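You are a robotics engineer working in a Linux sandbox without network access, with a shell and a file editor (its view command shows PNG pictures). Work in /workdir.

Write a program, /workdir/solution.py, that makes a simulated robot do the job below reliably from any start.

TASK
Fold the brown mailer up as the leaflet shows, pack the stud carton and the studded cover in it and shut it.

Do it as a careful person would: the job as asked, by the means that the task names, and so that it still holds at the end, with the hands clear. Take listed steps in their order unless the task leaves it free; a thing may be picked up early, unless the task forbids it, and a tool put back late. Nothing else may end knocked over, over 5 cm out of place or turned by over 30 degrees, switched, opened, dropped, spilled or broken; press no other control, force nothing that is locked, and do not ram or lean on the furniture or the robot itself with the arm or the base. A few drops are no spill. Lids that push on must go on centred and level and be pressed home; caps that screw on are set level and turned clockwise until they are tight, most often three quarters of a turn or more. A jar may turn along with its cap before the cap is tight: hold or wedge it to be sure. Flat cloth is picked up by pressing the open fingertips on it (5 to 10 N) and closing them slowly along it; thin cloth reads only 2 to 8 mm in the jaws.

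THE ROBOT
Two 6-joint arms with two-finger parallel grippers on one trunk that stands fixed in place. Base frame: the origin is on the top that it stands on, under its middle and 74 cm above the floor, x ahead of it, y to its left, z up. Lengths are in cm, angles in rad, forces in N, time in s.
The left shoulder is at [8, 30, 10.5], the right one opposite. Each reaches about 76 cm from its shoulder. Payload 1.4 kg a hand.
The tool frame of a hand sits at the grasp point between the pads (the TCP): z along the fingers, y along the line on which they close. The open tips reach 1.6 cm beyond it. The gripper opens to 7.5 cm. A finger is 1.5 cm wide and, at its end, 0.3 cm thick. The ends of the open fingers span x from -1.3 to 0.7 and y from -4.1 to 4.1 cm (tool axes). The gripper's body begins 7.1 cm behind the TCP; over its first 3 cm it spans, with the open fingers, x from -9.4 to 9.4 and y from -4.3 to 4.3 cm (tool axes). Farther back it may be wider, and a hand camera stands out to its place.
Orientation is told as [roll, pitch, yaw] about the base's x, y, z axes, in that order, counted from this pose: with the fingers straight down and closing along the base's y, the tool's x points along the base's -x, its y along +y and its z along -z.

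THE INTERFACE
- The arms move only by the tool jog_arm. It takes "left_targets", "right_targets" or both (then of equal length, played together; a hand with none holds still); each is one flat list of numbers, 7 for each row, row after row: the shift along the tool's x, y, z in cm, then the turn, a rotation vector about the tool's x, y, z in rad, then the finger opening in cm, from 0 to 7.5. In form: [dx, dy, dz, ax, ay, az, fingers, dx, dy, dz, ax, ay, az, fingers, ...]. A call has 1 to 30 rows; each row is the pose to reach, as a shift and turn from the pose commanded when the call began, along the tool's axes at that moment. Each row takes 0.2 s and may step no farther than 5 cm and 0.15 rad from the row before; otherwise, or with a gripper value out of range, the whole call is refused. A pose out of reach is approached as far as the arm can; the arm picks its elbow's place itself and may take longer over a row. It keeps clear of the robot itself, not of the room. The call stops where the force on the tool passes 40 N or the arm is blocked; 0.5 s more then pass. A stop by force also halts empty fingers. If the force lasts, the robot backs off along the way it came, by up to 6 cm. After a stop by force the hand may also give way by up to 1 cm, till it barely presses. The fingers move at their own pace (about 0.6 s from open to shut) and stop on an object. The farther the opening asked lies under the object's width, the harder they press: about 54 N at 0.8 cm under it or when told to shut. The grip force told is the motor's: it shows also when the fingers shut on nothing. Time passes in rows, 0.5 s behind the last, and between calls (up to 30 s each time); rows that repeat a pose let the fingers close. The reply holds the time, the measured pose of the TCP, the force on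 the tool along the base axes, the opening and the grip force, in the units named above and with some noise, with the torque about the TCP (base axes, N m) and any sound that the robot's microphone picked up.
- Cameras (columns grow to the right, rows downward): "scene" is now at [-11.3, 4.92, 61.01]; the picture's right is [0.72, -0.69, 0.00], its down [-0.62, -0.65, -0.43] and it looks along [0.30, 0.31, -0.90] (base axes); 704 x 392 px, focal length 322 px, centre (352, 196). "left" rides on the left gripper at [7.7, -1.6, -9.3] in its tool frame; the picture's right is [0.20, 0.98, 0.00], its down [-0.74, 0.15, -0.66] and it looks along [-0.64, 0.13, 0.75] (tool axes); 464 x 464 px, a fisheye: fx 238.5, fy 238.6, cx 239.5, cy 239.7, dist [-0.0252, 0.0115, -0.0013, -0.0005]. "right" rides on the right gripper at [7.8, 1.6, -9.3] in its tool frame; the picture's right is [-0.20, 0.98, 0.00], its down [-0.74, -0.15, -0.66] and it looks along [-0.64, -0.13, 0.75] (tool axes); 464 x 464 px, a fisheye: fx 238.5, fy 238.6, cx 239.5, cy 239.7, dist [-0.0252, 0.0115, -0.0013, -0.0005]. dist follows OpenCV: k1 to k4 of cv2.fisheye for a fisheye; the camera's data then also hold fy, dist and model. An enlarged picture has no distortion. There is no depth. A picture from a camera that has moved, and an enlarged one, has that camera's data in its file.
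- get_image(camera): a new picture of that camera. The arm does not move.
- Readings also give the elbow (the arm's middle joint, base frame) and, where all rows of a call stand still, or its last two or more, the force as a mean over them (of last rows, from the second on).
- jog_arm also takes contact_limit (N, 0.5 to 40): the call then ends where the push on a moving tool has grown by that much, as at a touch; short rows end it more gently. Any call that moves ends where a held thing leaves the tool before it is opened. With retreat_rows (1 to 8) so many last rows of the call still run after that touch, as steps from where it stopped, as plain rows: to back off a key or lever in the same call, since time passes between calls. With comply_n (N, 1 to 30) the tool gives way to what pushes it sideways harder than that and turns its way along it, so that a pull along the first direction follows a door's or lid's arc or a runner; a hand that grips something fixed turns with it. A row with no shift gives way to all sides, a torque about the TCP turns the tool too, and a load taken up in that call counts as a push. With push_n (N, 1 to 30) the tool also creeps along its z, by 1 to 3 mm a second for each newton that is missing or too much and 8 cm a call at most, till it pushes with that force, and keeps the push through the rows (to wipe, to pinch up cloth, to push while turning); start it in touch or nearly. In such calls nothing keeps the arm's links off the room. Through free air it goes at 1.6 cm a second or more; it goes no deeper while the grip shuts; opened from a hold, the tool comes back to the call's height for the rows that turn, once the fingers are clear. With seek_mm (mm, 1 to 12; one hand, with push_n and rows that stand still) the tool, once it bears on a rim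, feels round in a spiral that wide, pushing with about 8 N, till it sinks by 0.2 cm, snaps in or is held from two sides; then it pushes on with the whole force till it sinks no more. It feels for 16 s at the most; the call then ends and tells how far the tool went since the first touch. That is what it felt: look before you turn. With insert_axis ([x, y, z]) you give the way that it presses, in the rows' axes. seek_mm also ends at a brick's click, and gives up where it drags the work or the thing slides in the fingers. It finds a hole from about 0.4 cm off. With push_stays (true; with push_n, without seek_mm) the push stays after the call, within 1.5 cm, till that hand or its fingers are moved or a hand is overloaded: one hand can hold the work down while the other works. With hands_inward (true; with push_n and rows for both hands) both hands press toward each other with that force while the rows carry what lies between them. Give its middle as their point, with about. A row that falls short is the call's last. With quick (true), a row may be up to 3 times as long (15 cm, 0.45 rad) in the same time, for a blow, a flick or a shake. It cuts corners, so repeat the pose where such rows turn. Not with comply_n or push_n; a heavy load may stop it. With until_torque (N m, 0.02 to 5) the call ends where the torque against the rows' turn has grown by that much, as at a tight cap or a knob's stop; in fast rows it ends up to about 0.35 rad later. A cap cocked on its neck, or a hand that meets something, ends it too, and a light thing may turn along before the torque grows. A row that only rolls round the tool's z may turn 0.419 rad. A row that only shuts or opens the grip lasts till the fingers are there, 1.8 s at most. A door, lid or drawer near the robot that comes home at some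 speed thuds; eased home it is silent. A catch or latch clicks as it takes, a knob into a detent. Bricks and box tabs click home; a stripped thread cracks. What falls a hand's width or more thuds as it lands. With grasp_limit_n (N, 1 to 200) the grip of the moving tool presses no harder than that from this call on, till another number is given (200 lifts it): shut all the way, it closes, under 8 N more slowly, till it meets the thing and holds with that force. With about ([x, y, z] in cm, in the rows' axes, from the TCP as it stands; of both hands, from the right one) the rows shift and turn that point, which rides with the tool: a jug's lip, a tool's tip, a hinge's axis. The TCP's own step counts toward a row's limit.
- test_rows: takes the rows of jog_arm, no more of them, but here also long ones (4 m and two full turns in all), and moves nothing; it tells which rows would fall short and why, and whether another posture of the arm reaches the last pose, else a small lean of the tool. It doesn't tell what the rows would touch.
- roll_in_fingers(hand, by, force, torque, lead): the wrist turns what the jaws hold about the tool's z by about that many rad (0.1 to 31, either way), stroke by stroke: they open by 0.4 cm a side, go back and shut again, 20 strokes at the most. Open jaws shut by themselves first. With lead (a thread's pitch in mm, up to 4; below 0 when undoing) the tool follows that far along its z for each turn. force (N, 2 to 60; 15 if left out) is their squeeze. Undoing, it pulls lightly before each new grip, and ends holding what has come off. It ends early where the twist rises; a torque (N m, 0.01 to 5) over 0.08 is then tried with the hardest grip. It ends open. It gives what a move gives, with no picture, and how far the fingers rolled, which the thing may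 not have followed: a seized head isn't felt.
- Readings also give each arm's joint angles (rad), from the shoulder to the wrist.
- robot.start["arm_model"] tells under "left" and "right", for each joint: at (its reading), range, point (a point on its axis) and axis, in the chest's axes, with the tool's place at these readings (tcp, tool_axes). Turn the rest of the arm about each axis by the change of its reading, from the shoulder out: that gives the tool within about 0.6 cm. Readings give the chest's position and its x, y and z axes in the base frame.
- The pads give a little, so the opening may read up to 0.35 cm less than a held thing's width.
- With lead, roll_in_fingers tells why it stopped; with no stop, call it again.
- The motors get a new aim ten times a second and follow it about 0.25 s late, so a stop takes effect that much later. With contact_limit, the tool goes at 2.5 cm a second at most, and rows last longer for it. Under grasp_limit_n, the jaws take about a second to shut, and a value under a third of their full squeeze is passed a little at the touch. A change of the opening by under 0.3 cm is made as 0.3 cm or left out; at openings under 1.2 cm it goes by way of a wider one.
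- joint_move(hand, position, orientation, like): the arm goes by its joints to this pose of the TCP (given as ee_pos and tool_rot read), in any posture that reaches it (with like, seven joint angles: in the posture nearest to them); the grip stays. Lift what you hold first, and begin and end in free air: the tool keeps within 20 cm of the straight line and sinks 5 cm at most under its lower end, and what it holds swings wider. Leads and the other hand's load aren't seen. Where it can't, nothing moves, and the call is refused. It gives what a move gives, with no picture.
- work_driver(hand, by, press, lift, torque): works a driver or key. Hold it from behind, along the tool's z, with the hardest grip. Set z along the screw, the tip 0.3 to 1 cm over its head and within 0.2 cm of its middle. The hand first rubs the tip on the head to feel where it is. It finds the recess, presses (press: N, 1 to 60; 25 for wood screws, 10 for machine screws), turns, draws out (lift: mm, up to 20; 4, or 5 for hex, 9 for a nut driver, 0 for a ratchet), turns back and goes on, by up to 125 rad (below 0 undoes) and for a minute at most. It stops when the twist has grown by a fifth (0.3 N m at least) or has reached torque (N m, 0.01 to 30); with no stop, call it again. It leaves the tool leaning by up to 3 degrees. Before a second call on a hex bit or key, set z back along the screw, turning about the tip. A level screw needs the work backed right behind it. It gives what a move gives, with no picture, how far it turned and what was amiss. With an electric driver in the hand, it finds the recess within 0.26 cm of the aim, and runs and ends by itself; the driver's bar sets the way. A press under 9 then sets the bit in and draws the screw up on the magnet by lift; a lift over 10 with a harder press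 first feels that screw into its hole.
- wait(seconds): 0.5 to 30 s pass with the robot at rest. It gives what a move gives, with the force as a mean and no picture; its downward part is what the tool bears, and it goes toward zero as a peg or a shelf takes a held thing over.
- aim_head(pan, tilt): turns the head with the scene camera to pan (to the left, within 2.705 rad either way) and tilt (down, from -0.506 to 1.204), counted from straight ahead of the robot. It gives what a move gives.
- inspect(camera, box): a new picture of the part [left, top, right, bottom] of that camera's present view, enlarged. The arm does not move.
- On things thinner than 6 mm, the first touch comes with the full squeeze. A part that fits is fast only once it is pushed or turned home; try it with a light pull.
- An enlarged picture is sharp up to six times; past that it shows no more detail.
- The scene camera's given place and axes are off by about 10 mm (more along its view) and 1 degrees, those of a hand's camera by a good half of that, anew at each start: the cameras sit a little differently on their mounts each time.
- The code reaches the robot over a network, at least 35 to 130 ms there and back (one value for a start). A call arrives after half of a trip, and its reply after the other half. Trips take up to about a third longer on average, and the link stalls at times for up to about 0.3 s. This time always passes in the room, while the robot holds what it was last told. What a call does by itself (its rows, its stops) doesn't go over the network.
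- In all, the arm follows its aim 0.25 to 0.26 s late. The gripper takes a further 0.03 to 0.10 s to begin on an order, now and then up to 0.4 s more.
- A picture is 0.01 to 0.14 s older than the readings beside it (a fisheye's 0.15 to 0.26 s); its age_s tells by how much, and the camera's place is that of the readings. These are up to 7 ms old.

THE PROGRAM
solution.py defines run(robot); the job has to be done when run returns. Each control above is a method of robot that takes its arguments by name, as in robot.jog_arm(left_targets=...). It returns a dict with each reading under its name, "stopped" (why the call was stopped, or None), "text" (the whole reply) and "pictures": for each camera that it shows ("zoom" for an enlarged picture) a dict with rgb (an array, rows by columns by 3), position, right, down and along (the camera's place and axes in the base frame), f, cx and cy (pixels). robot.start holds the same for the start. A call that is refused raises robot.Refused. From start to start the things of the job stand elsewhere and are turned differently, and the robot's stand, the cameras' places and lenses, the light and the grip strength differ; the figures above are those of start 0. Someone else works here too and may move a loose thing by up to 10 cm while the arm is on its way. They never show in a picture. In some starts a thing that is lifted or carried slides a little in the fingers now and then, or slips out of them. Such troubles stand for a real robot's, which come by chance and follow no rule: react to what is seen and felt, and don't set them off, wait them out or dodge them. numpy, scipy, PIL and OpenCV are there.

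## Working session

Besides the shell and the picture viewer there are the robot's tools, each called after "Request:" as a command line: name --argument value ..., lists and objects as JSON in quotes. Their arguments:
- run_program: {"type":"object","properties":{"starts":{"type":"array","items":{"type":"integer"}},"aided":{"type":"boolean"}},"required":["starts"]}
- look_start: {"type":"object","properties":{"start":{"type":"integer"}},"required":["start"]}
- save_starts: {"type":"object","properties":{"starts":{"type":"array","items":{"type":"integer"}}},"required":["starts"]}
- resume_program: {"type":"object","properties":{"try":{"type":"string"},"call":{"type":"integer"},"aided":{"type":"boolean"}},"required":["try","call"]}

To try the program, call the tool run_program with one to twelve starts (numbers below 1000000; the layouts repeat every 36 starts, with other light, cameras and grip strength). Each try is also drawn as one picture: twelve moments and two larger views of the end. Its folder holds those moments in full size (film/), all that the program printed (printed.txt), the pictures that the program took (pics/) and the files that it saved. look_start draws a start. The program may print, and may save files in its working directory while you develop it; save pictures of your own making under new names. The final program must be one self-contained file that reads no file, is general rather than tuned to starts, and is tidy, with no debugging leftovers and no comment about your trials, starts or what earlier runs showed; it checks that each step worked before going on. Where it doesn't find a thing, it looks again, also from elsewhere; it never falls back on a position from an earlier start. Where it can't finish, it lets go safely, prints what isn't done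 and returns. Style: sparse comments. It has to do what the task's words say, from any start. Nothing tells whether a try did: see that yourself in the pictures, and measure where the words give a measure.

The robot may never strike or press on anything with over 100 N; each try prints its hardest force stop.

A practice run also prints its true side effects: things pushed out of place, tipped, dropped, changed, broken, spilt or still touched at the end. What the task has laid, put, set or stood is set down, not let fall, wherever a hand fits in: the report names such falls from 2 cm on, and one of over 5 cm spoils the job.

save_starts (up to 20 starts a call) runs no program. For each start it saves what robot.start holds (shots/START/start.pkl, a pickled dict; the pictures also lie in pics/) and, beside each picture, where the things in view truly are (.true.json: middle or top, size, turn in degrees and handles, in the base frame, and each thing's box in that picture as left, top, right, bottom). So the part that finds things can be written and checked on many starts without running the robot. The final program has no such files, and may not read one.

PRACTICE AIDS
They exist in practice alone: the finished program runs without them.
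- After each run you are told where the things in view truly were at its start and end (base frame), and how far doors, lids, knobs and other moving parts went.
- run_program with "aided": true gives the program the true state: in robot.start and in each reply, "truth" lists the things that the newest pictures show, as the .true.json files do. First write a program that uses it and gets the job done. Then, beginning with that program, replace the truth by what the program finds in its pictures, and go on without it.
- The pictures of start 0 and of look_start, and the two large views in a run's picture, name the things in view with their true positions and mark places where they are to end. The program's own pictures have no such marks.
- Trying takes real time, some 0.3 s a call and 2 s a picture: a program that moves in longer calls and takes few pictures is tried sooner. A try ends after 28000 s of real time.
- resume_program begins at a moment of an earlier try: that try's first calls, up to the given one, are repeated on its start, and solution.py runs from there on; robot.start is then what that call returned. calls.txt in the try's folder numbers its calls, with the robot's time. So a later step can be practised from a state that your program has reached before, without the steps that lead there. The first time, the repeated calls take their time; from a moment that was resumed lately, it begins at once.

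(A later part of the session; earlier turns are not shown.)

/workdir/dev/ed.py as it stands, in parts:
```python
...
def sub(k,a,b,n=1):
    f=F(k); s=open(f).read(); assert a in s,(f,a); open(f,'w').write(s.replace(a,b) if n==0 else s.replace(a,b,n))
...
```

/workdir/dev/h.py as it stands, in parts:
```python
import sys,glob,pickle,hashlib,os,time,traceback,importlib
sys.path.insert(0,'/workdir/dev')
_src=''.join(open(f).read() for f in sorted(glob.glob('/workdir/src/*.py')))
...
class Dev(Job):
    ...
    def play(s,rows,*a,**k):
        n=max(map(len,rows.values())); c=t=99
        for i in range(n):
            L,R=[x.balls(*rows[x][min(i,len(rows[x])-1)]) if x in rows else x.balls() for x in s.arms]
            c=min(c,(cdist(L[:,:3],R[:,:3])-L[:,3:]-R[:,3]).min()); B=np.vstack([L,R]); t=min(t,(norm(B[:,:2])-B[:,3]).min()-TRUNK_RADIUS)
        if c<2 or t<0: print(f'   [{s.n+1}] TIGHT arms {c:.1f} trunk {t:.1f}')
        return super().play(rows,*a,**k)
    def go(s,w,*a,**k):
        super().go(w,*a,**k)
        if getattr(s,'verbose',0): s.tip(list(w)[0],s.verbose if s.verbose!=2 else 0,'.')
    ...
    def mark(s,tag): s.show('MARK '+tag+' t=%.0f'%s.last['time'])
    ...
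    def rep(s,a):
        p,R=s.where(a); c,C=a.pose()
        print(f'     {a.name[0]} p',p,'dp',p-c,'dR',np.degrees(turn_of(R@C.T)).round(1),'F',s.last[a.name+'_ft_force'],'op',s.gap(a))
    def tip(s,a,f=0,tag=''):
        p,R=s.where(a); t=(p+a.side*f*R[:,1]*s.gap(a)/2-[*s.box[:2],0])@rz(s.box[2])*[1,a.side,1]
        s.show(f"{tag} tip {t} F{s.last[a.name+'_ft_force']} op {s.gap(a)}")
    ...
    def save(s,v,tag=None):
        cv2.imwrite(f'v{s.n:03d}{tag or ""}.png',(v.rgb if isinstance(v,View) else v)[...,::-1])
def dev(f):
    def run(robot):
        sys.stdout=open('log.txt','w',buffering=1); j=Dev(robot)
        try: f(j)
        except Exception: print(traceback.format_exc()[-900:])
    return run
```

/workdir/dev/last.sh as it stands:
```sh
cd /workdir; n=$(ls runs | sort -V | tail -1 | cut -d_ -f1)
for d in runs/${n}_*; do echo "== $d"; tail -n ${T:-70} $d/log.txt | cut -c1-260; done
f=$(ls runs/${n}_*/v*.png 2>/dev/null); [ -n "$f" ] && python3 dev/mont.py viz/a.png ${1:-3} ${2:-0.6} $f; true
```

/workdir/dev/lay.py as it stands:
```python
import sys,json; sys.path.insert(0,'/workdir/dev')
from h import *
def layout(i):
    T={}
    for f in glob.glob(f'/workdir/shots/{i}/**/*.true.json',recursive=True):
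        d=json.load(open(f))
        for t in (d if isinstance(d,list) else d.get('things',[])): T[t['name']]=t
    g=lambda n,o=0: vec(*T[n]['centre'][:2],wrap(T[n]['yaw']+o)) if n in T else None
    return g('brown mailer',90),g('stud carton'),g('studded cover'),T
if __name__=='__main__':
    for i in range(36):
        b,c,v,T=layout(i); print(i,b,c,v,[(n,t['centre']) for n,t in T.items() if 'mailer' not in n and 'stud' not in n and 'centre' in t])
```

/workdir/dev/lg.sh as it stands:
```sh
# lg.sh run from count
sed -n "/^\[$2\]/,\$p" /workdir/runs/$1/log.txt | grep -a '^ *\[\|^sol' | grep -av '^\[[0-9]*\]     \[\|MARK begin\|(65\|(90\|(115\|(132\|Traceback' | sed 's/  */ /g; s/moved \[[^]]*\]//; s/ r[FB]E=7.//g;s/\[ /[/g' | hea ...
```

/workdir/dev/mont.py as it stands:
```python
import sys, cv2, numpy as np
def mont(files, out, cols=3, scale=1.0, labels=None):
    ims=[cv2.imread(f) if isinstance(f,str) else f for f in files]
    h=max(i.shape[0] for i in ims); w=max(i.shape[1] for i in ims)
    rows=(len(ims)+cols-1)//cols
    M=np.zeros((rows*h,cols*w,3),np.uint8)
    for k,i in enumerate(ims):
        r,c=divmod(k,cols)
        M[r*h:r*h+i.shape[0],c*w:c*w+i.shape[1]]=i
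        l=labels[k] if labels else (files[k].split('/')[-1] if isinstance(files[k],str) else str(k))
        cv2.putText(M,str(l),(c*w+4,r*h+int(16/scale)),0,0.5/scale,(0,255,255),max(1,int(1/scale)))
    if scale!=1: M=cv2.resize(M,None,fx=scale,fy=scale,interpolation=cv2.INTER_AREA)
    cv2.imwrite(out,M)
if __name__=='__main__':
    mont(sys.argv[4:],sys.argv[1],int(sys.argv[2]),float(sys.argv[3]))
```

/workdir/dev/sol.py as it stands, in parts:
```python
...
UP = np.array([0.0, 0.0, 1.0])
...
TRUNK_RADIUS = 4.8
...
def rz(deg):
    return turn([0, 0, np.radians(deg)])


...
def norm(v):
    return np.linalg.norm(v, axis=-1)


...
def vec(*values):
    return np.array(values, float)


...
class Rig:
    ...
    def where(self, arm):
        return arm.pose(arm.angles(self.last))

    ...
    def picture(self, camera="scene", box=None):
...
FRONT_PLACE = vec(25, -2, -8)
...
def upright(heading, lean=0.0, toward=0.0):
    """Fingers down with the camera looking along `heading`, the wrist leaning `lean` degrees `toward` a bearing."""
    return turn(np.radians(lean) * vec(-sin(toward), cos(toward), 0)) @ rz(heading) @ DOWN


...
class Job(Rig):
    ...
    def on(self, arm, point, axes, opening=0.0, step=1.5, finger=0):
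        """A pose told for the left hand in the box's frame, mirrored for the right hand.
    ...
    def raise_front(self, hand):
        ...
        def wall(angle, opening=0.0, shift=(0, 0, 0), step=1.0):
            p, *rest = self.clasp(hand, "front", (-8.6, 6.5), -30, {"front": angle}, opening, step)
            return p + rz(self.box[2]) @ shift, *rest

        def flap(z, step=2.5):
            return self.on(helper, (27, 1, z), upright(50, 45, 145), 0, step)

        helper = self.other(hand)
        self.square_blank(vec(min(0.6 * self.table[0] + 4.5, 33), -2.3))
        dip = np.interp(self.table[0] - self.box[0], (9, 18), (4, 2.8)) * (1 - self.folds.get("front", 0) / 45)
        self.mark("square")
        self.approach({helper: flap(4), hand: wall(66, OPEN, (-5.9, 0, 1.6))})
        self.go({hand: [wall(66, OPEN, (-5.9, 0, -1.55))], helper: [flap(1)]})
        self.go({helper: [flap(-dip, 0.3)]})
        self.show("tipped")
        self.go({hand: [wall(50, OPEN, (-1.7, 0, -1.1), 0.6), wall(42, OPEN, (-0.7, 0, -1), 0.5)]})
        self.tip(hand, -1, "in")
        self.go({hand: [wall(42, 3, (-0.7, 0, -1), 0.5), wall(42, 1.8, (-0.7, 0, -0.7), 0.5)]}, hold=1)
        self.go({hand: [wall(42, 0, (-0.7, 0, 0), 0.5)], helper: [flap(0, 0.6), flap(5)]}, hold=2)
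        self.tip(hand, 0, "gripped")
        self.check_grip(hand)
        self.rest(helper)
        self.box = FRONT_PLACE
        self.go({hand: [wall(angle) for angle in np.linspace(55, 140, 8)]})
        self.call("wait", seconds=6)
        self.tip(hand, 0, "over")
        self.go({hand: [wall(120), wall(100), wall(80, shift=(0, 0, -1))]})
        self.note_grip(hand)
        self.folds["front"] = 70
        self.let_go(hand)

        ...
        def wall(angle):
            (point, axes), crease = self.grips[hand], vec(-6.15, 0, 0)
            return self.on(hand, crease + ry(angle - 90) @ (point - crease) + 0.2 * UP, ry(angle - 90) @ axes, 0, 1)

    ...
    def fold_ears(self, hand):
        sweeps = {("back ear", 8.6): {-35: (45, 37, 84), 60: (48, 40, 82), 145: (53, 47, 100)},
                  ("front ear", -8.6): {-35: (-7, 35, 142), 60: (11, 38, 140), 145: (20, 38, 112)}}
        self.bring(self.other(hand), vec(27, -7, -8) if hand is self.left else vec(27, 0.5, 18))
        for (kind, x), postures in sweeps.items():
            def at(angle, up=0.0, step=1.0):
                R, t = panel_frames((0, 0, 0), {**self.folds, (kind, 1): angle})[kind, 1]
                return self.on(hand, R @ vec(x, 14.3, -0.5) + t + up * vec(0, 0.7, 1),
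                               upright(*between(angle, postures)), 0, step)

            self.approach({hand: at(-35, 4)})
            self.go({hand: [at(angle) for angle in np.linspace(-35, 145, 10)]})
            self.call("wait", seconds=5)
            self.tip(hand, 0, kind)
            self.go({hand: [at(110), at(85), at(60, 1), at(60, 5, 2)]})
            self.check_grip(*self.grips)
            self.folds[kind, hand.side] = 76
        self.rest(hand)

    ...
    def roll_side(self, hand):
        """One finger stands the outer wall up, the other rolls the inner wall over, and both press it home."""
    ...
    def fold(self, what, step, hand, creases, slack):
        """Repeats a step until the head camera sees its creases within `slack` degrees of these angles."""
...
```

```bash
cd /workdir; cat > /tmp/e.py <<'E'
import sys; sys.path.insert(0,'/workdir/dev')
from ed import *
sub('dev/h.py',"c=t=99","c=t=o=99")
sub('dev/h.py',"t=min(t,(norm(B[:,:2])-B[:,3]).min()-TRUNK_RADIUS)","t=min(t,(np.hypot(np.maximum(norm(B[:,:2])-4.8,0),np.maximum(B[:,2]-12,0))-B[:,3]).min())\n            for b in (L,R): H=np.vstack([b[:36],b[-7:]]); o=min(o,(cdist(H[:,:3],b[36:43,:3])-b[36:43,3]-H[:,3:]).min())")
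sub('dev/h.py',"if c<2 or t<0: print(f'   [{s.n+1}] TIGHT arms {c:.1f} trunk {t:.1f}')","if c<2 or t<0 or o<2.5: print(f'   [{s.n+1}] TIGHT arms {c:.1f} trunk {t:.1f} own {o:.1f}')")
sub('50','+ 4.5, 33), -2.3))','+ 4.5, 33), -1))')
sub('50','''        self.box = FRONT_PLACE
        self.go({hand: [wall(angle) for angle in np.linspace(55, 140, 8)]})
''','''        way = [wall(angle) for angle in (55, 70, 85)]
        self.box = FRONT_PLACE
        self.go({hand: way + [wall(angle) for angle in (100, 115, 130, 140)]})
''')
sub('50','vec(27, 0.5, 18)','vec(28.5, 2, 15)')
E
python3 /tmp/e.py; cat dev/t_park.py; python3 dev/t_park.py 2>&1 | cut -c1-200 | head -60
```

```text
import sys; sys.path.insert(0,'/workdir/dev')
from lay import *
S0=pickle.load(open('/workdir/shots/0/start.pkl','rb'))
class Rb: start=S0
class P(Job):
    def log(s,*a): s.out.append(f'{a[1][:3]} {a[2][0]} m{a[3]:.1f} l{a[5]} ->{a[6]}')
    def locate_thing(s,n): pass
    def go(s,w,**k):
        (a,way),=w.items(); pts=np.array([x[0] for x in way]); s.out.append(f'(max {pts[:,0].max():.0f},{pts[:,1].max():.0f} m{min(s.margin(a,x) for x in way):.1f})')
    def transfer(s,arm,n,flip,lean,goal,gate=None): s.haul(arm,n,lean,s.things[n]+[0,0,flip],goal); s.things[n]=goal+np.random.normal(0,[.3,.3,2])
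for i in (map(int,sys.argv[1:]) if sys.argv[1:] else range(36)):
    j=P(Rb); j.out=[]; j.box,c,v,_=layout(i); j.things=dict(carton=c,cover=v); j.table=vec(35,max(33.5 if i in(14,17,24,34) else 35 if i in(2,15,16,18,28,29,33) else 40,c[1]+3,v[1]+3)); t=time.time()
    try:
        for n in sorted(THINGS,key=lambda n:-j.things[n][1]): j.park(n)
        j.box=vec(28,-4,0)
        for n in THINGS:
            if j.grips_on(n,[j.left],[36])[0][0]<.2: j.shift(n,14)
            m,_,f,l=j.grips_on(n,[j.left],[36])[0]; j.out.append(f'P{m:.1f}'); j.haul(j.left,n,36,j.things[n]+[0,0,f],vec(28,14.5,0)); j.things[n]=vec(28,-8,0)
    except Failed as e: j.out.append('FAILED '+str(e))
    print(i,*j.out,'%.0fs'%(time.time()-t))
0 P1.1 (max 31,47 m1.9) P1.4 (max 30,53 m2.0) 0s
1 car l m3.5 l0 ->[ 30.  37. 120.] (max 31,37 m3.5) P3.2 (max 32,37 m3.8) P2.8 (max 28,30 m2.9) 1s
2 car l m3.1 l-15 ->[ 30.   32.5 120. ] (max 30,32 m3.4) cov l m3.8 l0 ->[ 21.   32.5 -75. ] (max 29,32 m1.5) P2.3 (max 31,33 m3.0) P0.9 (max 30,32 m1.0) 1s
3 cov l m3.9 l0 ->[ 30.  37. -90.] (max 30,37 m3.8) car l m2.7 l0 ->[30. 26. 15.] (max 30,36 m3.5) P3.9 (max 30,26 m3.8) P4.0 (max 30,37 m3.9) 1s
4 P2.6 (max 31,38 m2.7) P1.5 (max 30,48 m1.5) 0s
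5 cov l m4.0 l0 ->[30. 37. 75.] (max 34,37 m3.8) car l m4.0 l0 ->[22.5 37.  90. ] (max 26,37 m3.9) P1.9 (max 29,37 m3.1) P4.0 (max 31,36 m3.9) 1s
6 cov l m3.3 l0 ->[30. 37. 75.] (max 30,37 m2.4) car l m2.6 l-30 ->[21. 37. 90.] (max 23,37 m2.6) P1.8 (max 29,37 m2.1) P4.0 (max 31,37 m3.8) 1s
7 car l m3.0 l0 ->[30. 37. 75.] (max 30,37 m2.7) cov l m2.4 l-15 ->[21. 37. 90.] (max 23,37 m2.4) P2.4 (max 31,37 m3.9) P1.8 (max 29,37 m1.9) 1s
8 P2.6 (max 31,58 m3.9) P2.7 (max 32,47 m2.8) 0s
9 cov l m3.3 l0 ->[ 18.  37. -45.] (max 25,37 m0.7) P2.2 (max 29,32 m2.8) cov l m2.9 l-30 ->[30. 26. 90.] (max 30,37 m2.9) P3.9 (max 30,26 m3.9) 7s
10 P0.3 (max 32,35 m1.2) P4.0 (max 31,45 m3.8) 0s
11 cov l m2.6 l-15 ->[ 30.  37. 135.] (max 30,37 m2.8) car l m4.0 l0 ->[ 24.  31. -45.] (max 31,31 m4.0) P1.8 (max 31,31 m1.7) P4.0 (max 32,37 m3.8) 1s
12 P3.8 (max 31,71 m3.8) cov l m4.0 l0 ->[30. 26. 15.] (max 30,43 m3.8) P4.0 (max 30,26 m3.8) 1s
13 P2.2 (max 30,61 m2.2) cov l m2.9 l-15 ->[ 30.  26. -90.] (max 30,37 m2.9) P3.8 (max 30,26 m3.8) 1s
14 car l m3.9 l0 ->[30. 31. 60.] (max 30,31 m3.9) cov l m2.9 l0 ->[ 21.  31. -90.] (max 31,31 m1.1) P3.0 (max 31,31 m3.9) P1.3 (max 28,31 m1.2) 1s
15 car l m3.1 l-30 ->[ 30.   32.5 120. ] (max 30,32 m3.7) cov l m4.0 l0 ->[ 21.  31. 105.] (max 35,31 m1.0) P1.8 (max 31,32 m2.9) P1.6 (max 30,31 m1.7) 2s
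16 car l m2.0 l-15 ->[ 30.   32.5 120. ] (max 30,32 m2.2) cov l m4.0 l0 ->[ 21.   32.5 -75. ] (max 27,32 m1.5) P2.1 (max 31,32 m2.9) P1.2 (max 30,32 m1.2) 1s
17 cov l m3.9 l0 ->[30. 31. 60.] (max 30,31 m3.8) car l m3.8 l0 ->[ 21.  31. -90.] (max 31,31 m1.1) P1.1 (max 28,31 m1.1) P4.0 (max 30,31 m3.8) 1s
18 cov l m4.0 l0 ->[  27.    32.5 -105. ] (max 27,32 m3.8) P2.4 (max 36,32 m2.8) P3.9 (max 29,33 m3.9) 1s
19 P4.0 (max 31,51 m2.4) P4.0 (max 30,62 m3.8) 0s
20 car l m4.0 l0 ->[30. 37. 75.] (max 30,37 m3.9) cov l m1.7 l-30 ->[21. 37. 90.] (max 22,37 m1.7) P2.1 (max 31,37 m3.9) P1.7 (max 29,37 m1.8) 2s
21 P2.1 (max 31,66 m2.1) P4.0 (max 32,55 m2.9) 0s
22 car l m3.2 l0 ->[30. 37. 75.] (max 30,37 m3.2) cov l m2.1 l27 ->[21. 37. 75.] (max 30,37 m1.6) P2.2 (max 32,37 m3.9) P2.2 (max 29,37 m2.3) 2s
23 P4.0 (max 33,61 m3.9) P4.0 (max 30,64 m3.9) 0s
24 car l m3.9 l0 ->[30. 31. 60.] (max 31,31 m4.0) cov r m0.5 l-15 ->[ 22.5   3.  -45. ] (max 22,3 m-0.2) cov l m4.0 l0 ->[19.5 31.  60. ] (max 26,31 m1.8) P2.5 (max 30,31 m3.8) cov l m3.3 l-15 ->[ 30.
25 P3.9 (max 29,33 m3.9) cov l m-0.3 l27 ->[30. 26. 15.] (max 30,51 m-0.7) P3.9 (max 30,26 m3.8) 1s
26 cov l m2.1 l-15 ->[18. 37. 45.] (max 20,37 m1.8) P2.1 (max 29,30 m2.1) cov l m1.9 l-30 ->[30. 26. 90.] (max 30,37 m2.7) P3.9 (max 30,26 m3.8) 6s
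27 car l m4.0 l0 ->[30. 37. 75.] (max 34,37 m4.0) cov l m3.3 l-15 ->[ 21.  37. 105.] (max 23,37 m3.8) P2.4 (max 30,37 m3.8) P2.6 (max 29,37 m2.8) 2s
28 car l m3.9 l0 ->[ 30.   32.5 -60. ] (max 30,32 m3.7) cov l m3.7 l0 ->[ 21.   32.5 -75. ] (max 29,32 m1.5) P2.2 (max 31,32 m3.0) P1.0 (max 30,33 m1.0) 1s
29 car l m4.0 l0 ->[16.5 32.5 60. ] (max 31,32 m0.3) car l m1.9 l-30 ->[  18.    21.5 -120. ] (max 21,32 m2.5) P1.1 (max 28,22 m1.1) cov l m4.0 l0 ->[30. 26. 15.] (max 30,30 m4.0) P4.0 (max 30,26 m3.8
30 P4.0 (max 32,60 m3.7) P3.9 (max 36,64 m3.6) 0s
31 P2.1 (max 31,49 m2.3) P3.4 (max 30,45 m2.2) 0s
32 P4.0 (max 31,57 m3.1) P3.9 (max 31,56 m3.9) 0s
33 cov l m3.9 l0 ->[ 30.   32.5 -60. ] (max 30,32 m3.8) car l m0.4 l0 ->[ 21.   32.5 -90. ] (max 26,32 m0.4) P1.4 (max 28,32 m1.4) P4.0 (max 31,32 m3.4) 1s
34 car l m3.1 l-15 ->[ 30.  31. 120.] (max 30,31 m3.9) cov l m1.6 l38 ->[ 21.  31. -75.] (max 28,31 m0.9) P2.1 (max 31,30 m3.0) P0.8 (max 30,31 m1.0) 1s
35 P3.8 (max 31,67 m3.9) P2.9 (max 30,44 m3.1) 0s
```

Request:
resume_program --try "064_start4" --call 180 --aided true

```text
start 4: the program ran to its end; ended at 325 s after 264 calls; force stops 0; side effects: none; picture: runs/071_start4/film.png
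truly, at the start (base frame, cm): brown mailer middle [22.8, 8.7, 0.2], turned 63.0 degrees; stud carton middle [27.4, 37.9, 1.0], turned -33.0 degrees; brown mailer inside top [22.4, 8.9, 0.3], turned 63.0 degrees; studded cover middle [10.5, 47.9, 0.9], turned 165.0 degrees; brown mailer right inner wall middle [32.2, 27.0, 0.2], turned to 0.0 degrees (shut 90.0, open 0.0); brown mailer right wall top middle [30.7, 24.1, 0.2], turned to 0.0 degrees (shut 90.0, open 0.0); brown mailer right outer wall middle [29.1, 21.1, 0.2], turned to 0.0 degrees (shut 90.0, open 0.0); brown mailer right front ear middle [36.9, 16.3, 0.2], turned to -0.0 degrees (shut 90.0, open 0.0); brown mailer right back ear middle [20.7, 24.6, 0.2], turned to 0.0 degrees (shut 90.0, open 0.0); brown mailer front wall middle [31.0, 4.5, 0.2], turned to 0.0 degrees (shut 90.0, open 0.0); brown mailer left front ear middle [24.8, -7.2, 0.2], turned to -0.0 degrees (shut 90.0, open 0.0); brown mailer right lid wing middle [11.9, 27.7, 0.2], turned to 0.0 degrees (shut 90.0, open 0.0); brown mailer back wall middle [14.6, 12.9, 0.2], turned to -0.0 degrees (shut 90.0, open 0.0); brown mailer left inner wall middle [13.4, -9.7, 0.2], turned to 0.0 degrees (shut 90.0, open 0.0); brown mailer left wall top middle [14.9, -6.7, 0.2], turned to 0.0 degrees (shut 90.0, open 0.0); brown mailer left outer wall middle [16.5, -3.7, 0.2], turned to 0.0 degrees (shut 90.0, open 0.0)
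truly, at the end (base frame, cm): brown mailer middle [28.7, -1.2, 0.2], turned -90.0 degrees; stud carton middle [27.4, 37.9, 1.0], turned -33.0 degrees; brown mailer inside top [29.1, -1.2, 0.3], turned -90.0 degrees; studded cover middle [10.5, 47.9, 0.9], turned 165.0 degrees; brown mailer right inner wall middle [28.7, -21.8, 0.2], turned to 0.0 degrees (shut 90.0, open 0.0); brown mailer left inner wall middle [28.8, 19.4, 0.2], turned to -0.0 degrees (shut 90.0, open 0.0); brown mailer right wall top middle [28.7, -18.5, 0.2], turned to 0.4 degrees (shut 90.0, open 0.0); brown mailer left wall top middle [28.8, 16.1, 0.2], turned to 0.3 degrees (shut 90.0, open 0.0); brown mailer right outer wall middle [28.7, -15.1, 0.2], turned to -0.0 degrees (shut 90.0, open 0.0); brown mailer right front ear middle [19.6, -14.4, 0.2], turned to 0.6 degrees (shut 90.0, open 0.0); brown mailer left outer wall middle [28.8, 12.7, 0.2], turned to -0.0 degrees (shut 90.0, open 0.0); brown mailer right back ear middle [37.8, -14.4, 0.2], turned to 0.0 degrees (shut 90.0, open 0.0); brown mailer left front ear middle [19.7, 12.1, 0.2], turned to 0.1 degrees (shut 90.0, open 0.0); brown mailer left back ear middle [37.8, 12.0, 0.2], turned to 0.2 degrees (shut 90.0, open 0.0); brown mailer right lid wing middle [47.1, -13.2, 0.1], turned to 0.4 degrees (shut 90.0, open 0.0); brown mailer left lid wing middle [47.1, 10.8, 0.1], turned to 0.1 degrees (shut 90.0, open 0.0)
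truly, parts that move: brown mailer right inner wall turns from 90 (shut) to 0 (open) degrees: 0 at the start, 0 to 0 on the way, 0 at the end; brown mailer right wall top turns from 90 (shut) to 0 (open) degrees: 0 at the start, 0 to 0.4 on the way, 0.4 at the end; brown mailer right outer wall turns from 90 (shut) to 0 (open) degrees: 0 at the start, 0 to 0 on the way, -0 at the end; brown mailer right front ear turns from 90 (shut) to 0 (open) degrees: -0 at the start, -0 to 0.6 on the way, 0.6 at the end; brown mailer right back ear turns from 90 (shut) to 0 (open) degrees: 0 at the start, 0 to 0 on the way, 0 at the end; brown mailer front wall turns from 90 (shut) to 0 (open) degrees: 0 at the start, 0 to 0.1 on the way, 0.1 at the end; brown mailer left front ear turns from 90 (shut) to 0 (open) degrees: -0 at the start, -0 to 0.1 on the way, 0.1 at the end; brown mailer right lid wing turns from 90 (shut) to 0 (open) degrees: 0 at the start, 0 to 0.4 on the way, 0.4 at the end
```

```bash
cd /workdir; cat > solution.py <<'E'
import sys; sys.path.insert(0,'/workdir/dev')
from h import *
def main(j):
    self=j; j.snap=lambda *a,**k:None
    self.fold("raising the front wall", self.raise_front, self.right, {"front": 72}, 22)
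    self.fold("creasing the front wall", self.crease_front, self.right, {"front": 88}, 30)
    self.fold("raising the back wall", self.raise_back, self.left, {"back": 80}, 14)
    for hand in (self.right, self.left):
        ears = {(kind, hand.side): 76 for kind in ("front ear", "back ear")}
        self.fold(f"folding the {hand.name} ears", self.fold_ears, hand, ears, 30)
    j.mark('end')
    def stop(h): raise Exception
    j.seat_tabs=stop; j.keep=lambda k=j.keep,d=j.__dict__:[t:=d.pop('seat_tabs'),u:=d.pop('keep'),k(),d.update(seat_tabs=t,keep=u)]
    j.roll_side(j.left)
run=dev(main)
E
```

```text
(no output)
```

Request:
resume_program --try "064_start4" --call 180 --aided true

```text
start 4: the program ran to its end; ended at 575 s after 105 calls; force stops 0; side effects: spares box lid is still touched; spares box left side is still touched; spares box left inner is still touched; picture: runs/072_start4/film.png
truly, at the start (base frame, cm): brown mailer middle [22.8, 8.7, 0.2], turned 63.0 degrees; stud carton middle [27.4, 37.9, 1.0], turned -33.0 degrees; brown mailer inside top [22.4, 8.9, 0.3], turned 63.0 degrees; studded cover middle [10.5, 47.9, 0.9], turned 165.0 degrees; brown mailer right inner wall middle [32.2, 27.0, 0.2], turned to 0.0 degrees (shut 90.0, open 0.0); brown mailer right wall top middle [30.7, 24.1, 0.2], turned to 0.0 degrees (shut 90.0, open 0.0); brown mailer right outer wall middle [29.1, 21.1, 0.2], turned to 0.0 degrees (shut 90.0, open 0.0); brown mailer right front ear middle [36.9, 16.3, 0.2], turned to -0.0 degrees (shut 90.0, open 0.0); brown mailer right back ear middle [20.7, 24.6, 0.2], turned to 0.0 degrees (shut 90.0, open 0.0); brown mailer front wall middle [31.0, 4.5, 0.2], turned to 0.0 degrees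 (shut 90.0, open 0.0); brown mailer left front ear middle [24.8, -7.2, 0.2], turned to -0.0 degrees (shut 90.0, open 0.0); brown mailer right lid wing middle [11.9, 27.7, 0.2], turned to 0.0 degrees (shut 90.0, open 0.0); brown mailer back wall middle [14.6, 12.9, 0.2], turned to -0.0 degrees (shut 90.0, open 0.0); brown mailer left inner wall middle [13.4, -9.7, 0.2], turned to 0.0 degrees (shut 90.0, open 0.0); brown mailer left wall top middle [14.9, -6.7, 0.2], turned to 0.0 degrees (shut 90.0, open 0.0); brown mailer left outer wall middle [16.5, -3.7, 0.2], turned to 0.0 degrees (shut 90.0, open 0.0)
truly, at the end (base frame, cm): brown mailer middle [26.4, -8.3, 0.7], turned -98.0 degrees; stud carton middle [27.4, 37.9, 1.0], turned -33.0 degrees; brown mailer inside top [26.8, -8.3, 0.9], turned -98.0 degrees; studded cover middle [10.5, 47.9, 0.9], turned 165.0 degrees; brown mailer left inner wall middle [27.9, 2.0, 3.5], turned to 108.8 degrees (shut 90.0, open 0.0); brown mailer left outer wall middle [28.0, 2.6, 3.2], turned to 89.9 degrees (shut 90.0, open 0.0); brown mailer left wall top middle [28.0, 2.4, 6.4], turned to 71.4 degrees (shut 90.0, open 0.0); brown mailer left front ear middle [24.4, 2.8, 3.3], turned to 89.6 degrees (shut 90.0, open 0.0); brown mailer left back ear middle [31.5, 1.7, 3.2], turned to 89.6 degrees (shut 90.0, open 0.0); brown mailer right lid wing middle [31.4, -20.4, 13.6], turned to 1.3 degrees (shut 90.0, open 0.0); brown mailer right back ear middle [28.5, -19.8, 4.4], turned to 74.1 degrees (shut 90.0, open 0.0); brown mailer back wall middle [32.7, -9.0, 3.8], turned to 86.8 degrees (shut 90.0, open 0.0); brown mailer lid middle [33.2, -8.6, 12.8], turned to 0.6 degrees (shut 90.0, open 0.0); brown mailer left lid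 wing middle [34.9, 3.2, 12.3], turned to 0.6 degrees (shut 90.0, open 0.0); brown mailer right outer wall middle [24.4, -22.0, 1.4], turned to -0.4 degrees (shut 90.0, open 0.0); brown mailer front wall middle [20.1, -7.2, 3.7], turned to 85.8 degrees (shut 90.0, open 0.0)
truly, parts that move: brown mailer right inner wall turns from 90 (shut) to 0 (open) degrees: 0 at the start, 0 to 2.8 on the way, 0.9 at the end; brown mailer right wall top turns from 90 (shut) to 0 (open) degrees: 0 at the start, 0 to 3.5 on the way, 0.8 at the end; brown mailer right outer wall turns from 90 (shut) to 0 (open) degrees: 0 at the start, -0.4 to 9.9 on the way, -0.4 at the end; brown mailer right front ear turns from 90 (shut) to 0 (open) degrees: -0 at the start, -11.6 to 123.1 on the way, 71 at the end; brown mailer right back ear turns from 90 (shut) to 0 (open) degrees: 0 at the start, -1.1 to 129.6 on the way, 74.1 at the end; brown mailer front wall turns from 90 (shut) to 0 (open) degrees: 0 at the start, 0 to 141.7 on the way, 85.8 at the end; brown mailer left front ear turns from 90 (shut) to 0 (open) degrees: -0 at the start, -11.6 to 132.2 on the way, 89.6 at the end; brown mailer right lid wing turns from 90 (shut) to 0 (open) degrees: 0 at the start, 0 to 1.3 on the way, 1.3 at the end
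```

```bash
cd /workdir; sh dev/lg.sh 072_start4 189 70
```

```text
[189] LOOK 0.033 err [0.2 0.04 0.6 ]  0.2s
[189] MARK square t=309 box [27.7 -1. -1. ] 
[192] LOOK 0.021 err [0.17 -0.01 0.59]  0.2s
[194] tipped box [28. -1. -1.] tilt 11 LID=-2
[195] in tip [-8.7 6.79 0.65] F[1.0, -2.1, 2.0] op 7.47 box [28. -1. -1.] tilt 11 LID=-2
[197] gripped tip [-7.85 6.89 2.19] F[1.6, -0.8, 0.1] op 0.22 box [26.7 -1.2 -2. ] tilt 8 FW=30 BW=3 LID=-2
[200] over tip [-3.78 5.66 3.63] F[-0.9, 2.0, 12.2] op 0.23 box [27.2 -1.1 -8. ] tilt 14 FW=121 BW=13 rFE=-3 rBE=2 rOW=3
[204] LOOK 0.027 err [-0.05 0.05 0.76]  FW=73/70 0.6s
[206] LOOK 0.018 err [0.01 -0.1 0.86]  FW=73/70 0.2s
[207] held tip [-6.01 6.52 3.12] F[0.5, 0.4, 1.3] op 0.23 box [25.3 -2. -9. ] tilt 1 FW=88
[209] LOOK 0.017 err [0.06 -0.15 0.53]  FW=90/89 0.2s
[211] over tip [-3.54 6.43 2.98] F[-1.9, 0.1, 3.3] op 0.23 box [25.4 -1.9 -9. ] tilt 5 FW=142 BW=5 lFE=-12 rFE=-12
[213] LOOK 0.025 err [0.13 -0.13 0.14]  FW=89/88 0.7s
[215] LOOK 0.026 err [0.23 -0.07 0.55]  FW=89/89 0.3s
[217] lifted tip [11.91 20.46 1.08] F[-2.2, 0.0, 0.9] op 5.99 box [27. -9.8 8. ] tilt 9 FW=87 rOW=2 rWT=4 rIW=3
[218] forked tip [9.17 13.53 0.91] F[6.0, 0.7, -1.5] op 5.99 box [27. -9.8 8. ] tilt 9 FW=87 rOW=2 rWT=4 rIW=3
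[220] gripped tip [9.27 13.25 2.59] F[-0.2, -1.3, 0.9] op 0.2 box [27. -9. 8.] tilt 1 FW=90 lBE=36
[221] 35 box [26.4 -9.2 10. ] tilt 14 FW=104 BW=17 lBE=28
[228] (148, -22, 0.3) tip [4.27 13.2 4.32] F[3.9, -2.4, 1.1] op 0.22 box [26.3 -9.2 6. ] tilt 10 FW=83 BW=138 lBE=-19 lOW=2
[234] LOOK 0.018 err [0.15 0.1 0.8 ]  FW=89/83 BW=78/78 0.7s
[236] LOOK 0.011 err [0.15 0.22 0.66]  FW=89/83 BW=78/78 0.3s
[237] held tip [-6.28 6.6 3.25] F[1.1, -0.4, 1.6] op 0.23 box [26.8 -8.7 5. ] FW=90 BW=75 lBE=-3
[239] LOOK 0.012 err [0.31 0.18 1.36]  FW=90/90 BW=75/74 0.3s
[242] back ear tip [4. 8.08 2.7 ] F[3.8, -1.5, 0.0] op 0.0 box [28.8 1.7 15. ] tilt 1 FW=89 BW=74 lBE=-3 rBE=129
[246] front ear tip [-2.96 8.24 2.37] F[-1.8, -2.6, -0.3] op 0.0 box [29. 2. 16.] FW=89 BW=72 rFE=123 lBE=-3
[249] LOOK 0.012 err [0.12 0.23 0.71]  FW=90/89 BW=73/72/75 1.0s
[252] LOOK 0.018 err [0.13 0.09 0.82]  FW=90/84 BW=72/72 0.3s
[254] LOOK 0.010 err [0.17 0.02 0.92]  FW=90/84 BW=72/72 0.3s
[255] held tip [-6.29 6.63 3.08] F[-0.9, -1.9, -0.6] op 0.22 box [29.1 2. 15. ] FW=90 BW=70 lBE=-3
[257] LOOK 0.010 err [0.24 -0.08 -0.05]  FW=90/89 BW=71/70 0.3s
[260] back ear tip [4.11 8.15 2.86] F[2.6, 0.6, -0.2] op 0.0 box [27.7 -7.1 -9. ] FW=89 BW=73 lBE=129
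[264] front ear tip [-3.11 8.28 2.36] F[-1.0, 2.2, -0.4] op 0.0 box [27.9 -7.4 -10. ] FW=88 BW=71 lFE=132 lBE=75
[267] LOOK 0.012 err [0.18 -0.02 0.87]  FW=90/88 BW=73/71 lBE=77/75 0.9s
[267] MARK end t=537 box [27.9 -7.4 -10. ] FW=88 BW=71 lFE=77 lBE=75
[269] LOOK 0.012 err [0.26 -0.1 0.71]  FW=90/88 BW=72/71 0.3s
[271] rolled box [26.2 -6.9 -7. ] tilt 11 FW=89 BW=71 lFE=77 lBE=75 rOW=10
[273] under tip [-0.68 20.63 4.06] F[1.6, 1.8, -2.6] op 0.0 box [26.5 -6.3 -8. ] tilt 1 FW=88 BW=71 lFE=77 lBE=75 lOW=19 lWT=10 lIW=9
[277] up tip [-0.75 11.58 4.37] F[0.4, 2.7, 4.1] op 5.96 box [26.6 -6.8 -8. ] tilt 1 FW=88 BW=71 lFE=90 lBE=95 lOW=90 lWT=38 lIW=14
[278] caged tip [-0.34 11.01 5.03] F[-2.7, 4.4, 0.2] op 5.63 box [26.6 -6.8 -8. ] tilt 1 FW=88 BW=71 lFE=90 lBE=99 lOW=90 lWT=53 lIW=18
[280] free box [26.7 -7. -8. ] FW=88 BW=71 lFE=90 lBE=99 lOW=90 lWT=53 lIW=16
[282] propped tip [6.66 8.58 7.78] F[2.6, -0.5, 0.4] op 0.0 box [26.4 -7.1 -9. ] FW=88 BW=85 lFE=90 lBE=90 lOW=90 lWT=55 lIW=14
[283] backed tip [-0.25 10.51 4.36] F[0.1, 3.7, 1.9] op 4.73 box [26.4 -7.2 -9. ] FW=87 BW=85 lFE=90 lBE=90 lOW=90 lWT=94 lIW=20
[284] low tip [0.06 10.16 2.54] F[-1.4, -2.3, 4.3] op 2.25 box [26.4 -7.8 -9. ] FW=86 BW=86 lFE=90 lBE=90 lOW=90 lWT=98 lIW=61
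[285] squeezed tip [0.03 9.76 2.62] F[0.4, -1.0, 3.9] op 0.86 box [26.4 -8.3 -8. ] tilt 3 FW=86 BW=87 lFE=90 lBE=90 lOW=90 lWT=71 lIW=109
```

```bash
cd /workdir; cat > solution.py <<'E'
import sys; sys.path.insert(0,'/workdir/dev')
from h import *
def main(j):
    self=j; hand=j.left
    j.folds.update({(k,1):90 for k in ("outer", "top", "inner", "front ear", "back ear")})
    j.rep(hand)
    p,R=j.where(hand)
    j.go({hand:[(p-.5*UP,R,0,.3),(p-.5*UP,R,2.5,.3),(p+6*UP,R,2.5)]}); j.tip(hand,0,'off')
    y=((p-vec(*j.box[:2],0))@rz(j.box[2]))[1]; print(y)
    def top(z,step=1.5): return j.on(hand,(-1,y,z),upright(-90),5.5,step)
    j.go({hand:[top(8.3)]}); j.tip(hand,0,'above'); j.save(j.picture('left'))
    for z in (6.5,5.8,5.1,4.4):
        j.go({hand:[top(z,.3)]}); j.tip(hand,0,f'{z} {j.clicks}')
    j.save(j.picture('left'));j.save(j.picture('right'))
    j.go({hand:[top(8.3)]}); j.tip(hand,0,'above')
run=dev(main)
E
```

```text
(no output)
```

Request:
resume_program --try "072_start4" --call 285 --aided true

```text
start 4: the program ran to its end; ended at 590 s after 10 calls; force stops 0; side effects: none; picture: runs/073_start4/film.png
truly, at the start (base frame, cm): brown mailer middle [22.8, 8.7, 0.2], turned 63.0 degrees; stud carton middle [27.4, 37.9, 1.0], turned -33.0 degrees; brown mailer inside top [22.4, 8.9, 0.3], turned 63.0 degrees; studded cover middle [10.5, 47.9, 0.9], turned 165.0 degrees; brown mailer right inner wall middle [32.2, 27.0, 0.2], turned to 0.0 degrees (shut 90.0, open 0.0); brown mailer right wall top middle [30.7, 24.1, 0.2], turned to 0.0 degrees (shut 90.0, open 0.0); brown mailer right outer wall middle [29.1, 21.1, 0.2], turned to 0.0 degrees (shut 90.0, open 0.0); brown mailer right front ear middle [36.9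, 16.3, 0.2], turned to -0.0 degrees (shut 90.0, open 0.0); brown mailer right back ear middle [20.7, 24.6, 0.2], turned to 0.0 degrees (shut 90.0, open 0.0); brown mailer front wall middle [31.0, 4.5, 0.2], turned to 0.0 degrees (shut 90.0, open 0.0); brown mailer left front ear middle [24.8, -7.2, 0.2], turned to -0.0 degrees (shut 90.0, open 0.0); brown mailer right lid wing middle [11.9, 27.7, 0.2], turned to 0.0 degrees (shut 90.0, open 0.0); brown mailer back wall middle [14.6, 12.9, 0.2], turned to -0.0 degrees (shut 90.0, open 0.0); brown mailer left inner wall middle [13.4, -9.7, 0.2], turned to 0.0 degrees (shut 90.0, open 0.0); brown mailer left wall top middle [14.9, -6.7, 0.2], turned to 0.0 degrees (shut 90.0, open 0.0); brown mailer left outer wall middle [16.5, -3.7, 0.2], turned to 0.0 degrees (shut 90.0, open 0.0)
truly, at the end (base frame, cm): brown mailer middle [24.5, -7.8, 0.2], turned -111.0 degrees; stud carton middle [27.4, 37.9, 1.0], turned -33.0 degrees; brown mailer inside top [24.9, -7.9, 0.3], turned -111.0 degrees; studded cover middle [10.5, 47.9, 0.9], turned 165.0 degrees; brown mailer left inner wall middle [28.8, 3.2, 6.7], turned to 59.7 degrees (shut 90.0, open 0.0); brown mailer right lid wing middle [28.0, -22.0, 12.1], turned to 1.3 degrees (shut 90.0, open 0.0); brown mailer left wall top middle [29.8, 5.8, 5.3], turned to 46.4 degrees (shut 90.0, open 0.0); brown mailer left front ear middle [24.9, 3.8, 3.4], turned to 80.8 degrees (shut 90.0, open 0.0); brown mailer lid middle [32.4, -10.9, 12.0], turned to 0.8 degrees (shut 90.0, open 0.0); brown mailer left outer wall middle [29.1, 4.1, 2.5], turned to 51.2 degrees (shut 90.0, open 0.0); brown mailer left back ear middle [32.4, 1.0, 3.6], turned to 77.9 degrees (shut 90.0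, open 0.0); brown mailer back wall middle [30.8, -10.2, 3.2], turned to 78.4 degrees (shut 90.0, open 0.0); brown mailer right back ear middle [24.3, -19.8, 3.5], turned to 74.0 degrees (shut 90.0, open 0.0); brown mailer left lid wing middle [36.8, 0.3, 12.1], turned to 0.6 degrees (shut 90.0, open 0.0); brown mailer front wall middle [18.4, -5.4, 3.2], turned to 82.2 degrees (shut 90.0, open 0.0); brown mailer tuck flap middle [34.0, -11.5, 20.5], turned to -0.1 degrees (shut 90.0, open 0.0)
truly, parts that move: brown mailer right inner wall turns from 90 (shut) to 0 (open) degrees: 0 at the start, 0 to 2.8 on the way, 0.9 at the end; brown mailer right wall top turns from 90 (shut) to 0 (open) degrees: 0 at the start, 0 to 3.5 on the way, 0.8 at the end; brown mailer right outer wall turns from 90 (shut) to 0 (open) degrees: 0 at the start, -0.4 to 9.9 on the way, 2 at the end; brown mailer right front ear turns from 90 (shut) to 0 (open) degrees: -0 at the start, -11.6 to 123.1 on the way, 71 at the end; brown mailer right back ear turns from 90 (shut) to 0 (open) degrees: 0 at the start, -1.1 to 129.6 on the way, 74 at the end; brown mailer front wall turns from 90 (shut) to 0 (open) degrees: 0 at the start, 0 to 141.7 on the way, 82.2 at the end; brown mailer left front ear turns from 90 (shut) to 0 (open) degrees: -0 at the start, -11.6 to 132.2 on the way, 80.8 at the end; brown mailer right lid wing turns from 90 (shut) to 0 (open) degrees: 0 at the start, 0 to 1.3 on the way, 1.3 at the end
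```

```bash
cd /workdir; sh dev/last.sh 3 0.9
```

```text
== runs/073_start4
     l p [28.08  2.45  2.64] dp [ 0.67 -1.27  1.14] dR [-3.3 -1.7 -0.2] F [-0.3, -1.2, 2.6] op 0.86
[286] off tip [0.16 9.35 8.25] F[-0.7, 1.1, -3.1] op 2.5 box [ 26.2  -6.8 -11. ] tilt 10 FW=86 BW=86 lFE=89 rFE=71 lBE=89 rBE=74 lOW=88 rOW=2 lWT=69 lIW=86
9.32742680292306
   [287] MOVED box [ 26.2  -6.8 -11. ] [ 24.5  -7.8 -21. ]
[287] above tip [-0.94  9.28  8.41] F[-1.4, 3.5, -2.8] op 5.33 box [ 24.5  -7.8 -21. ]  FW=84 BW=78 lFE=82 rFE=71 lBE=78 rBE=74 lOW=51 rOW=2 lWT=53 lIW=60
[289] 6.5 0 tip [-1.13  9.15  6.91] F[2.6, -4.5, 7.9] op 5.33 box [ 24.5  -7.8 -21. ]  FW=83 BW=78 lFE=82 rFE=71 lBE=79 rBE=74 lOW=52 rOW=2 lWT=48 lIW=64
[290] 5.8 0 tip [-1.18  8.79  6.72] F[1.8, -4.6, 9.3] op 5.33 box [ 24.5  -7.8 -21. ]  FW=83 BW=78 lFE=83 rFE=71 lBE=86 rBE=74 lOW=56 rOW=2 lWT=45 lIW=68
[291] 5.1 0 tip [-1.24  8.35  6.49] F[-0.3, -0.1, 8.0] op 5.33 box [ 24.5  -7.8 -21. ]  FW=82 BW=78 lFE=84 rFE=71 lBE=95 rBE=74 lOW=61 rOW=2 lWT=44 lIW=68
[292] 4.4 0 tip [-1.23  8.09  6.41] F[0.5, -4.6, 13.5] op 5.35 box [ 24.5  -7.8 -21. ]  FW=82 BW=79 lFE=84 rFE=71 lBE=100 rBE=74 lOW=63 rOW=2 lWT=44 lIW=68
[295] above tip [-1.44  9.06  8.84] F[-3.2, 3.3, -2.1] op 5.33 box [ 24.5  -7.8 -21. ]  FW=82 BW=78 lFE=81 rFE=71 lBE=78 rBE=74 lOW=51 rOW=2 lWT=46 lIW=60
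```

View /workdir/viz/a.png

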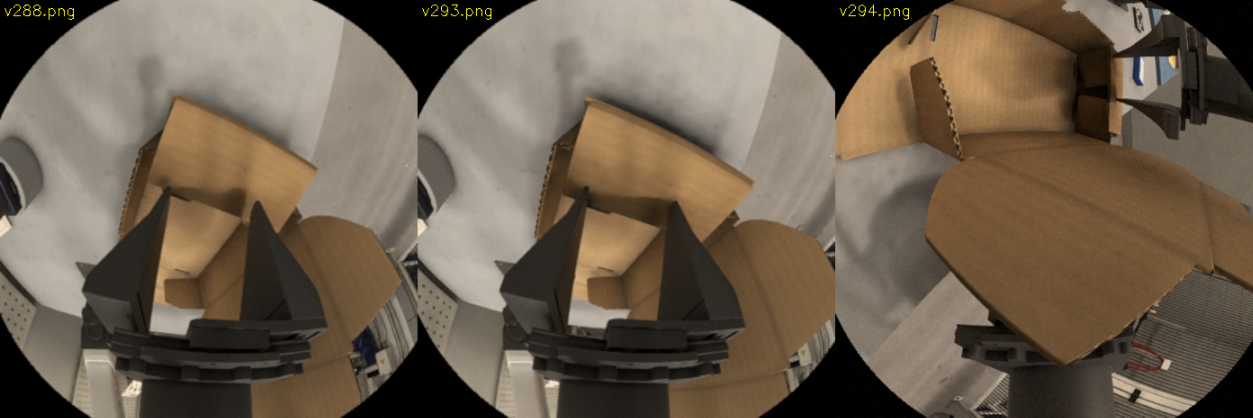

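```bash
cd /workdir; for f in $(grep -al "click" runs/0[3-6]*/log.txt runs/0[2-6]*/printed.txt 2>/dev/null); do echo "== $f"; grep -a -B4 -A2 "heard.*click" $f | sed 's/  */ /g' | cut -c1-230 | head -24; done | head -90
```

```text
== runs/050_start13/log.txt
[234] held tip [-6.29 6.64 2.74] F[-3.5, -0.8, 0.5] op 0.22 box [ 27.6 -8.7 -18. ] FW=90 BW=83 lFE=90 rFE=84 lBE=90 rBE=77 lOW=90 lWT=70 lIW=110
[234] front tip [-1.47 10.56 3.35] F[-0.5, -0.5, 0.5] op 0.94 box [ 27.6 -8.7 -18. ] FW=90 BW=83 lFE=90 rFE=84 lBE=90 rBE=77 lOW=90 lWT=70 lIW=110
 [90.0, 69.5, 110.5, 90.1, 83.4] 5.1 []
 [235] TIGHT arms 4.9 trunk 9.2
 [235] TXT ['heard: click, click']
[235] down tip [-0.42 10.4 1.36] F[-2.4, 1.3, 9.2] op 0.94 box [ 27.8 -9. -18. ] FW=90 BW=88 lFE=90 rFE=84 lBE=90 rBE=77 lOW=90 lWT=81 lIW=100
 [89.8, 80.9, 99.5, 90.1, 87.5] 4.9 ['heard']
== runs/051_start13/log.txt
[229] ease tip [-0.92 10.59 3.75] F[-0.7, 0.6, -2.5] op 1.27 box [ 27.6 -8.4 -17. ] tilt 3 FW=83 BW=90 lFE=90 rFE=84 lBE=90 rBE=77 lOW=90 lWT=71 lIW=104
 [89.6, 70.6, 104.2, 83.4, 89.9] 0.9
[230] 6 tip [-0.92 10.59 3.75] F[-0.4, -1.5, -0.3] op 0.91 box [ 27.6 -8.7 -17. ] FW=83 BW=88 lFE=90 rFE=84 lBE=90 rBE=77 lOW=90 lWT=69 lIW=111
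 [90.0, 68.8, 111.2, 83.3, 88.2] 7.2
 [231] TXT ['heard: click, click']
[231] down tip [ 0.1 10.18 2.27] F[-3.7, 4.2, 11.6] op 0.96 box [ 27.8 -9.1 -18. ] FW=88 BW=90 lFE=90 rFE=84 lBE=90 rBE=77 lOW=90 lWT=80 lIW=100
 [89.8, 80.2, 100.1, 87.7, 89.7] 9.3
== runs/052_start13/log.txt
[245] backed tip [-0.2 10.37 3.69] F[-0.2, -2.6, 3.4] op 4.75 box [27.5 7.7 9. ] FW=88 BW=90 lFE=90 rFE=90 lBE=90 rBE=90 lOW=90 rOW=90 lWT=80 rWT=99 lIW=101 rIW=20
[246] low tip [-0.1 10.42 2.08] F[0.0, 1.6, 7.4] op 2.35 box [27.4 7.7 9. ] FW=88 BW=90 lFE=90 rFE=90 lBE=90 rBE=90 lOW=90 rOW=90 lWT=80 rWT=98 lIW=101 rIW=61
[247] squeezed tip [-0.06 10.3 2.12] F[0.1, 2.4, 8.4] op 0.86 box [27.5 7.7 9. ] FW=87 BW=90 lFE=90 rFE=90 lBE=90 rBE=90 lOW=90 rOW=90 lWT=80 rWT=71 lIW=101 rIW=109
[249] light 6.6 tip [-1.03 10.41 3.18] F[-1.2, -1.6, 0.9] op 0.94 box [27.4 7.2 9. ] FW=87 BW=90 lFE=90 rFE=90 lBE=90 rBE=90 lOW=90 rOW=90 lWT=79 rWT=70 lIW=101 rIW=110
 [250] TXT ['heard: click, click']
[250] slid 2 tip [-0.4 10.26 0.88] F[-1.8, -2.4, 10.6] op 0.94 box [27.4 7.3 9. ] FW=89 BW=90 lFE=90 rFE=90 lBE=90 rBE=90 lOW=90 rOW=90 lWT=79 rWT=82 lIW=101 rIW=98
[252] held 27.2 tip [-1.06 10.45 1.78] F[-1.1, -0.2, 0.3] op 0.89 box [27.4 7.2 9. ] FW=89 BW=90 lFE=90 rFE=90 lBE=90 rBE=90 lOW=90 rOW=90 lWT=79 rWT=82 lIW=101 rIW=98
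== runs/063_start13/log.txt
[325] squeezed tip [-0.09 9.4 2.72] F[-1.1, -2.5, 4.8] op 0.86 box [ 28.1 -9.1 -14. ] tilt 2 FW=83 BW=90 lFE=90 rFE=71 lBE=90 rBE=74 lOW=90 lWT=71 lIW=110
[327] light 9.5 tip [-0.95 10.52 3.75] F[-0.9, -0.3, 1.0] op 0.96 box [ 27.9 -7.3 -13. ] tilt 2 FW=83 BW=87 lFE=90 rFE=71 lBE=90 rBE=74 lOW=90 lWT=69 lIW=109
[328] slid 0 tip [-0.28 10.22 1.87] F[-3.0, 3.5, 11.2] op 0.96 box [ 28.1 -7.6 -13. ] FW=84 BW=88 lFE=90 rFE=71 lBE=90 rBE=74 lOW=90 lWT=78 lIW=102
[330] light 4.6 tip [-0.82 10.43 3.82] F[0.1, 0.5, 0.2] op 0.96 box [ 27.9 -7.4 -12. ] FW=84 BW=88 lFE=90 rFE=71 lBE=90 rBE=74 lOW=90 lWT=78 lIW=103
 [331] TXT ['heard: click, click']
[331] slid 2 tip [-0.13 10.2 1.5 ] F[-1.6, 1.3, 8.2] op 0.96 box [ 27.9 -7.6 -13. ] FW=88 BW=88 lFE=90 rFE=71 lBE=90 rBE=74 lOW=90 lWT=81 lIW=100
[333] held 56.6 tip [-0.83 10.48 2.5 ] F[-0.4, -1.3, -0.1] op 0.86 box [ 28. -7.4 -13. ] FW=88 BW=88 lFE=90 rFE=71 lBE=90 rBE=74 lOW=90 lWT=80 lIW=100
== runs/064_start14/log.txt
[377] squeezed tip [-1.17 10.85 1.11] F[0.4, -2.7, 0.4] op 0.85 box [ 26.4 -6.7 -10. ] FW=84 BW=84 lFE=90 rFE=74 lBE=90 rBE=74 lOW=90 lWT=76 lIW=104
[379] light 21.6 tip [-0.91 10.53 3.8 ] F[-0.2, -0.6, 0.5] op 0.9 box [26.4 -6.7 -9. ] FW=84 BW=84 lFE=90 rFE=74 lBE=90 rBE=74 lOW=90 lWT=76 lIW=105
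[380] slid 0 tip [0.37 9.66 3.59] F[-7.7, 2.7, 21.9] op 0.92 box [ 27.3 -7.5 -11. ] FW=84 BW=89 lFE=90 rFE=74 lBE=90 rBE=74 lOW=90 lWT=76 lIW=105
[382] light 6.4 tip [-0.91 10.59 3.84] F[-0.6, 0.4, 0.6] op 0.94 box [ 27.2 -6.7 -10. ] FW=84 BW=89 lFE=90 rFE=74 lBE=90 rBE=74 lOW=90 lWT=76 lIW=104
 [383] TXT ['heard: click, click']
[383] slid 2 tip [ 0.21 10. 1.77] F[-2.0, 1.0, 9.8] op 1.01 box [ 27.3 -7.3 -12. ] FW=87 BW=89 lFE=90 rFE=74 lBE=90 rBE=74 lOW=90 lWT=80 lIW=100
[385] held clicks 2 tip [-0.89 10.42 2.47] F[-0.6, 0.4, -0.3] op 0.9 box [ 27.4 -6.9 -11. ] FW=87 BW=90 lFE=90 rFE=74 lBE=90 rBE=74 lOW=90 lWT=80 lIW=101
== runs/064_start33/log.txt
```

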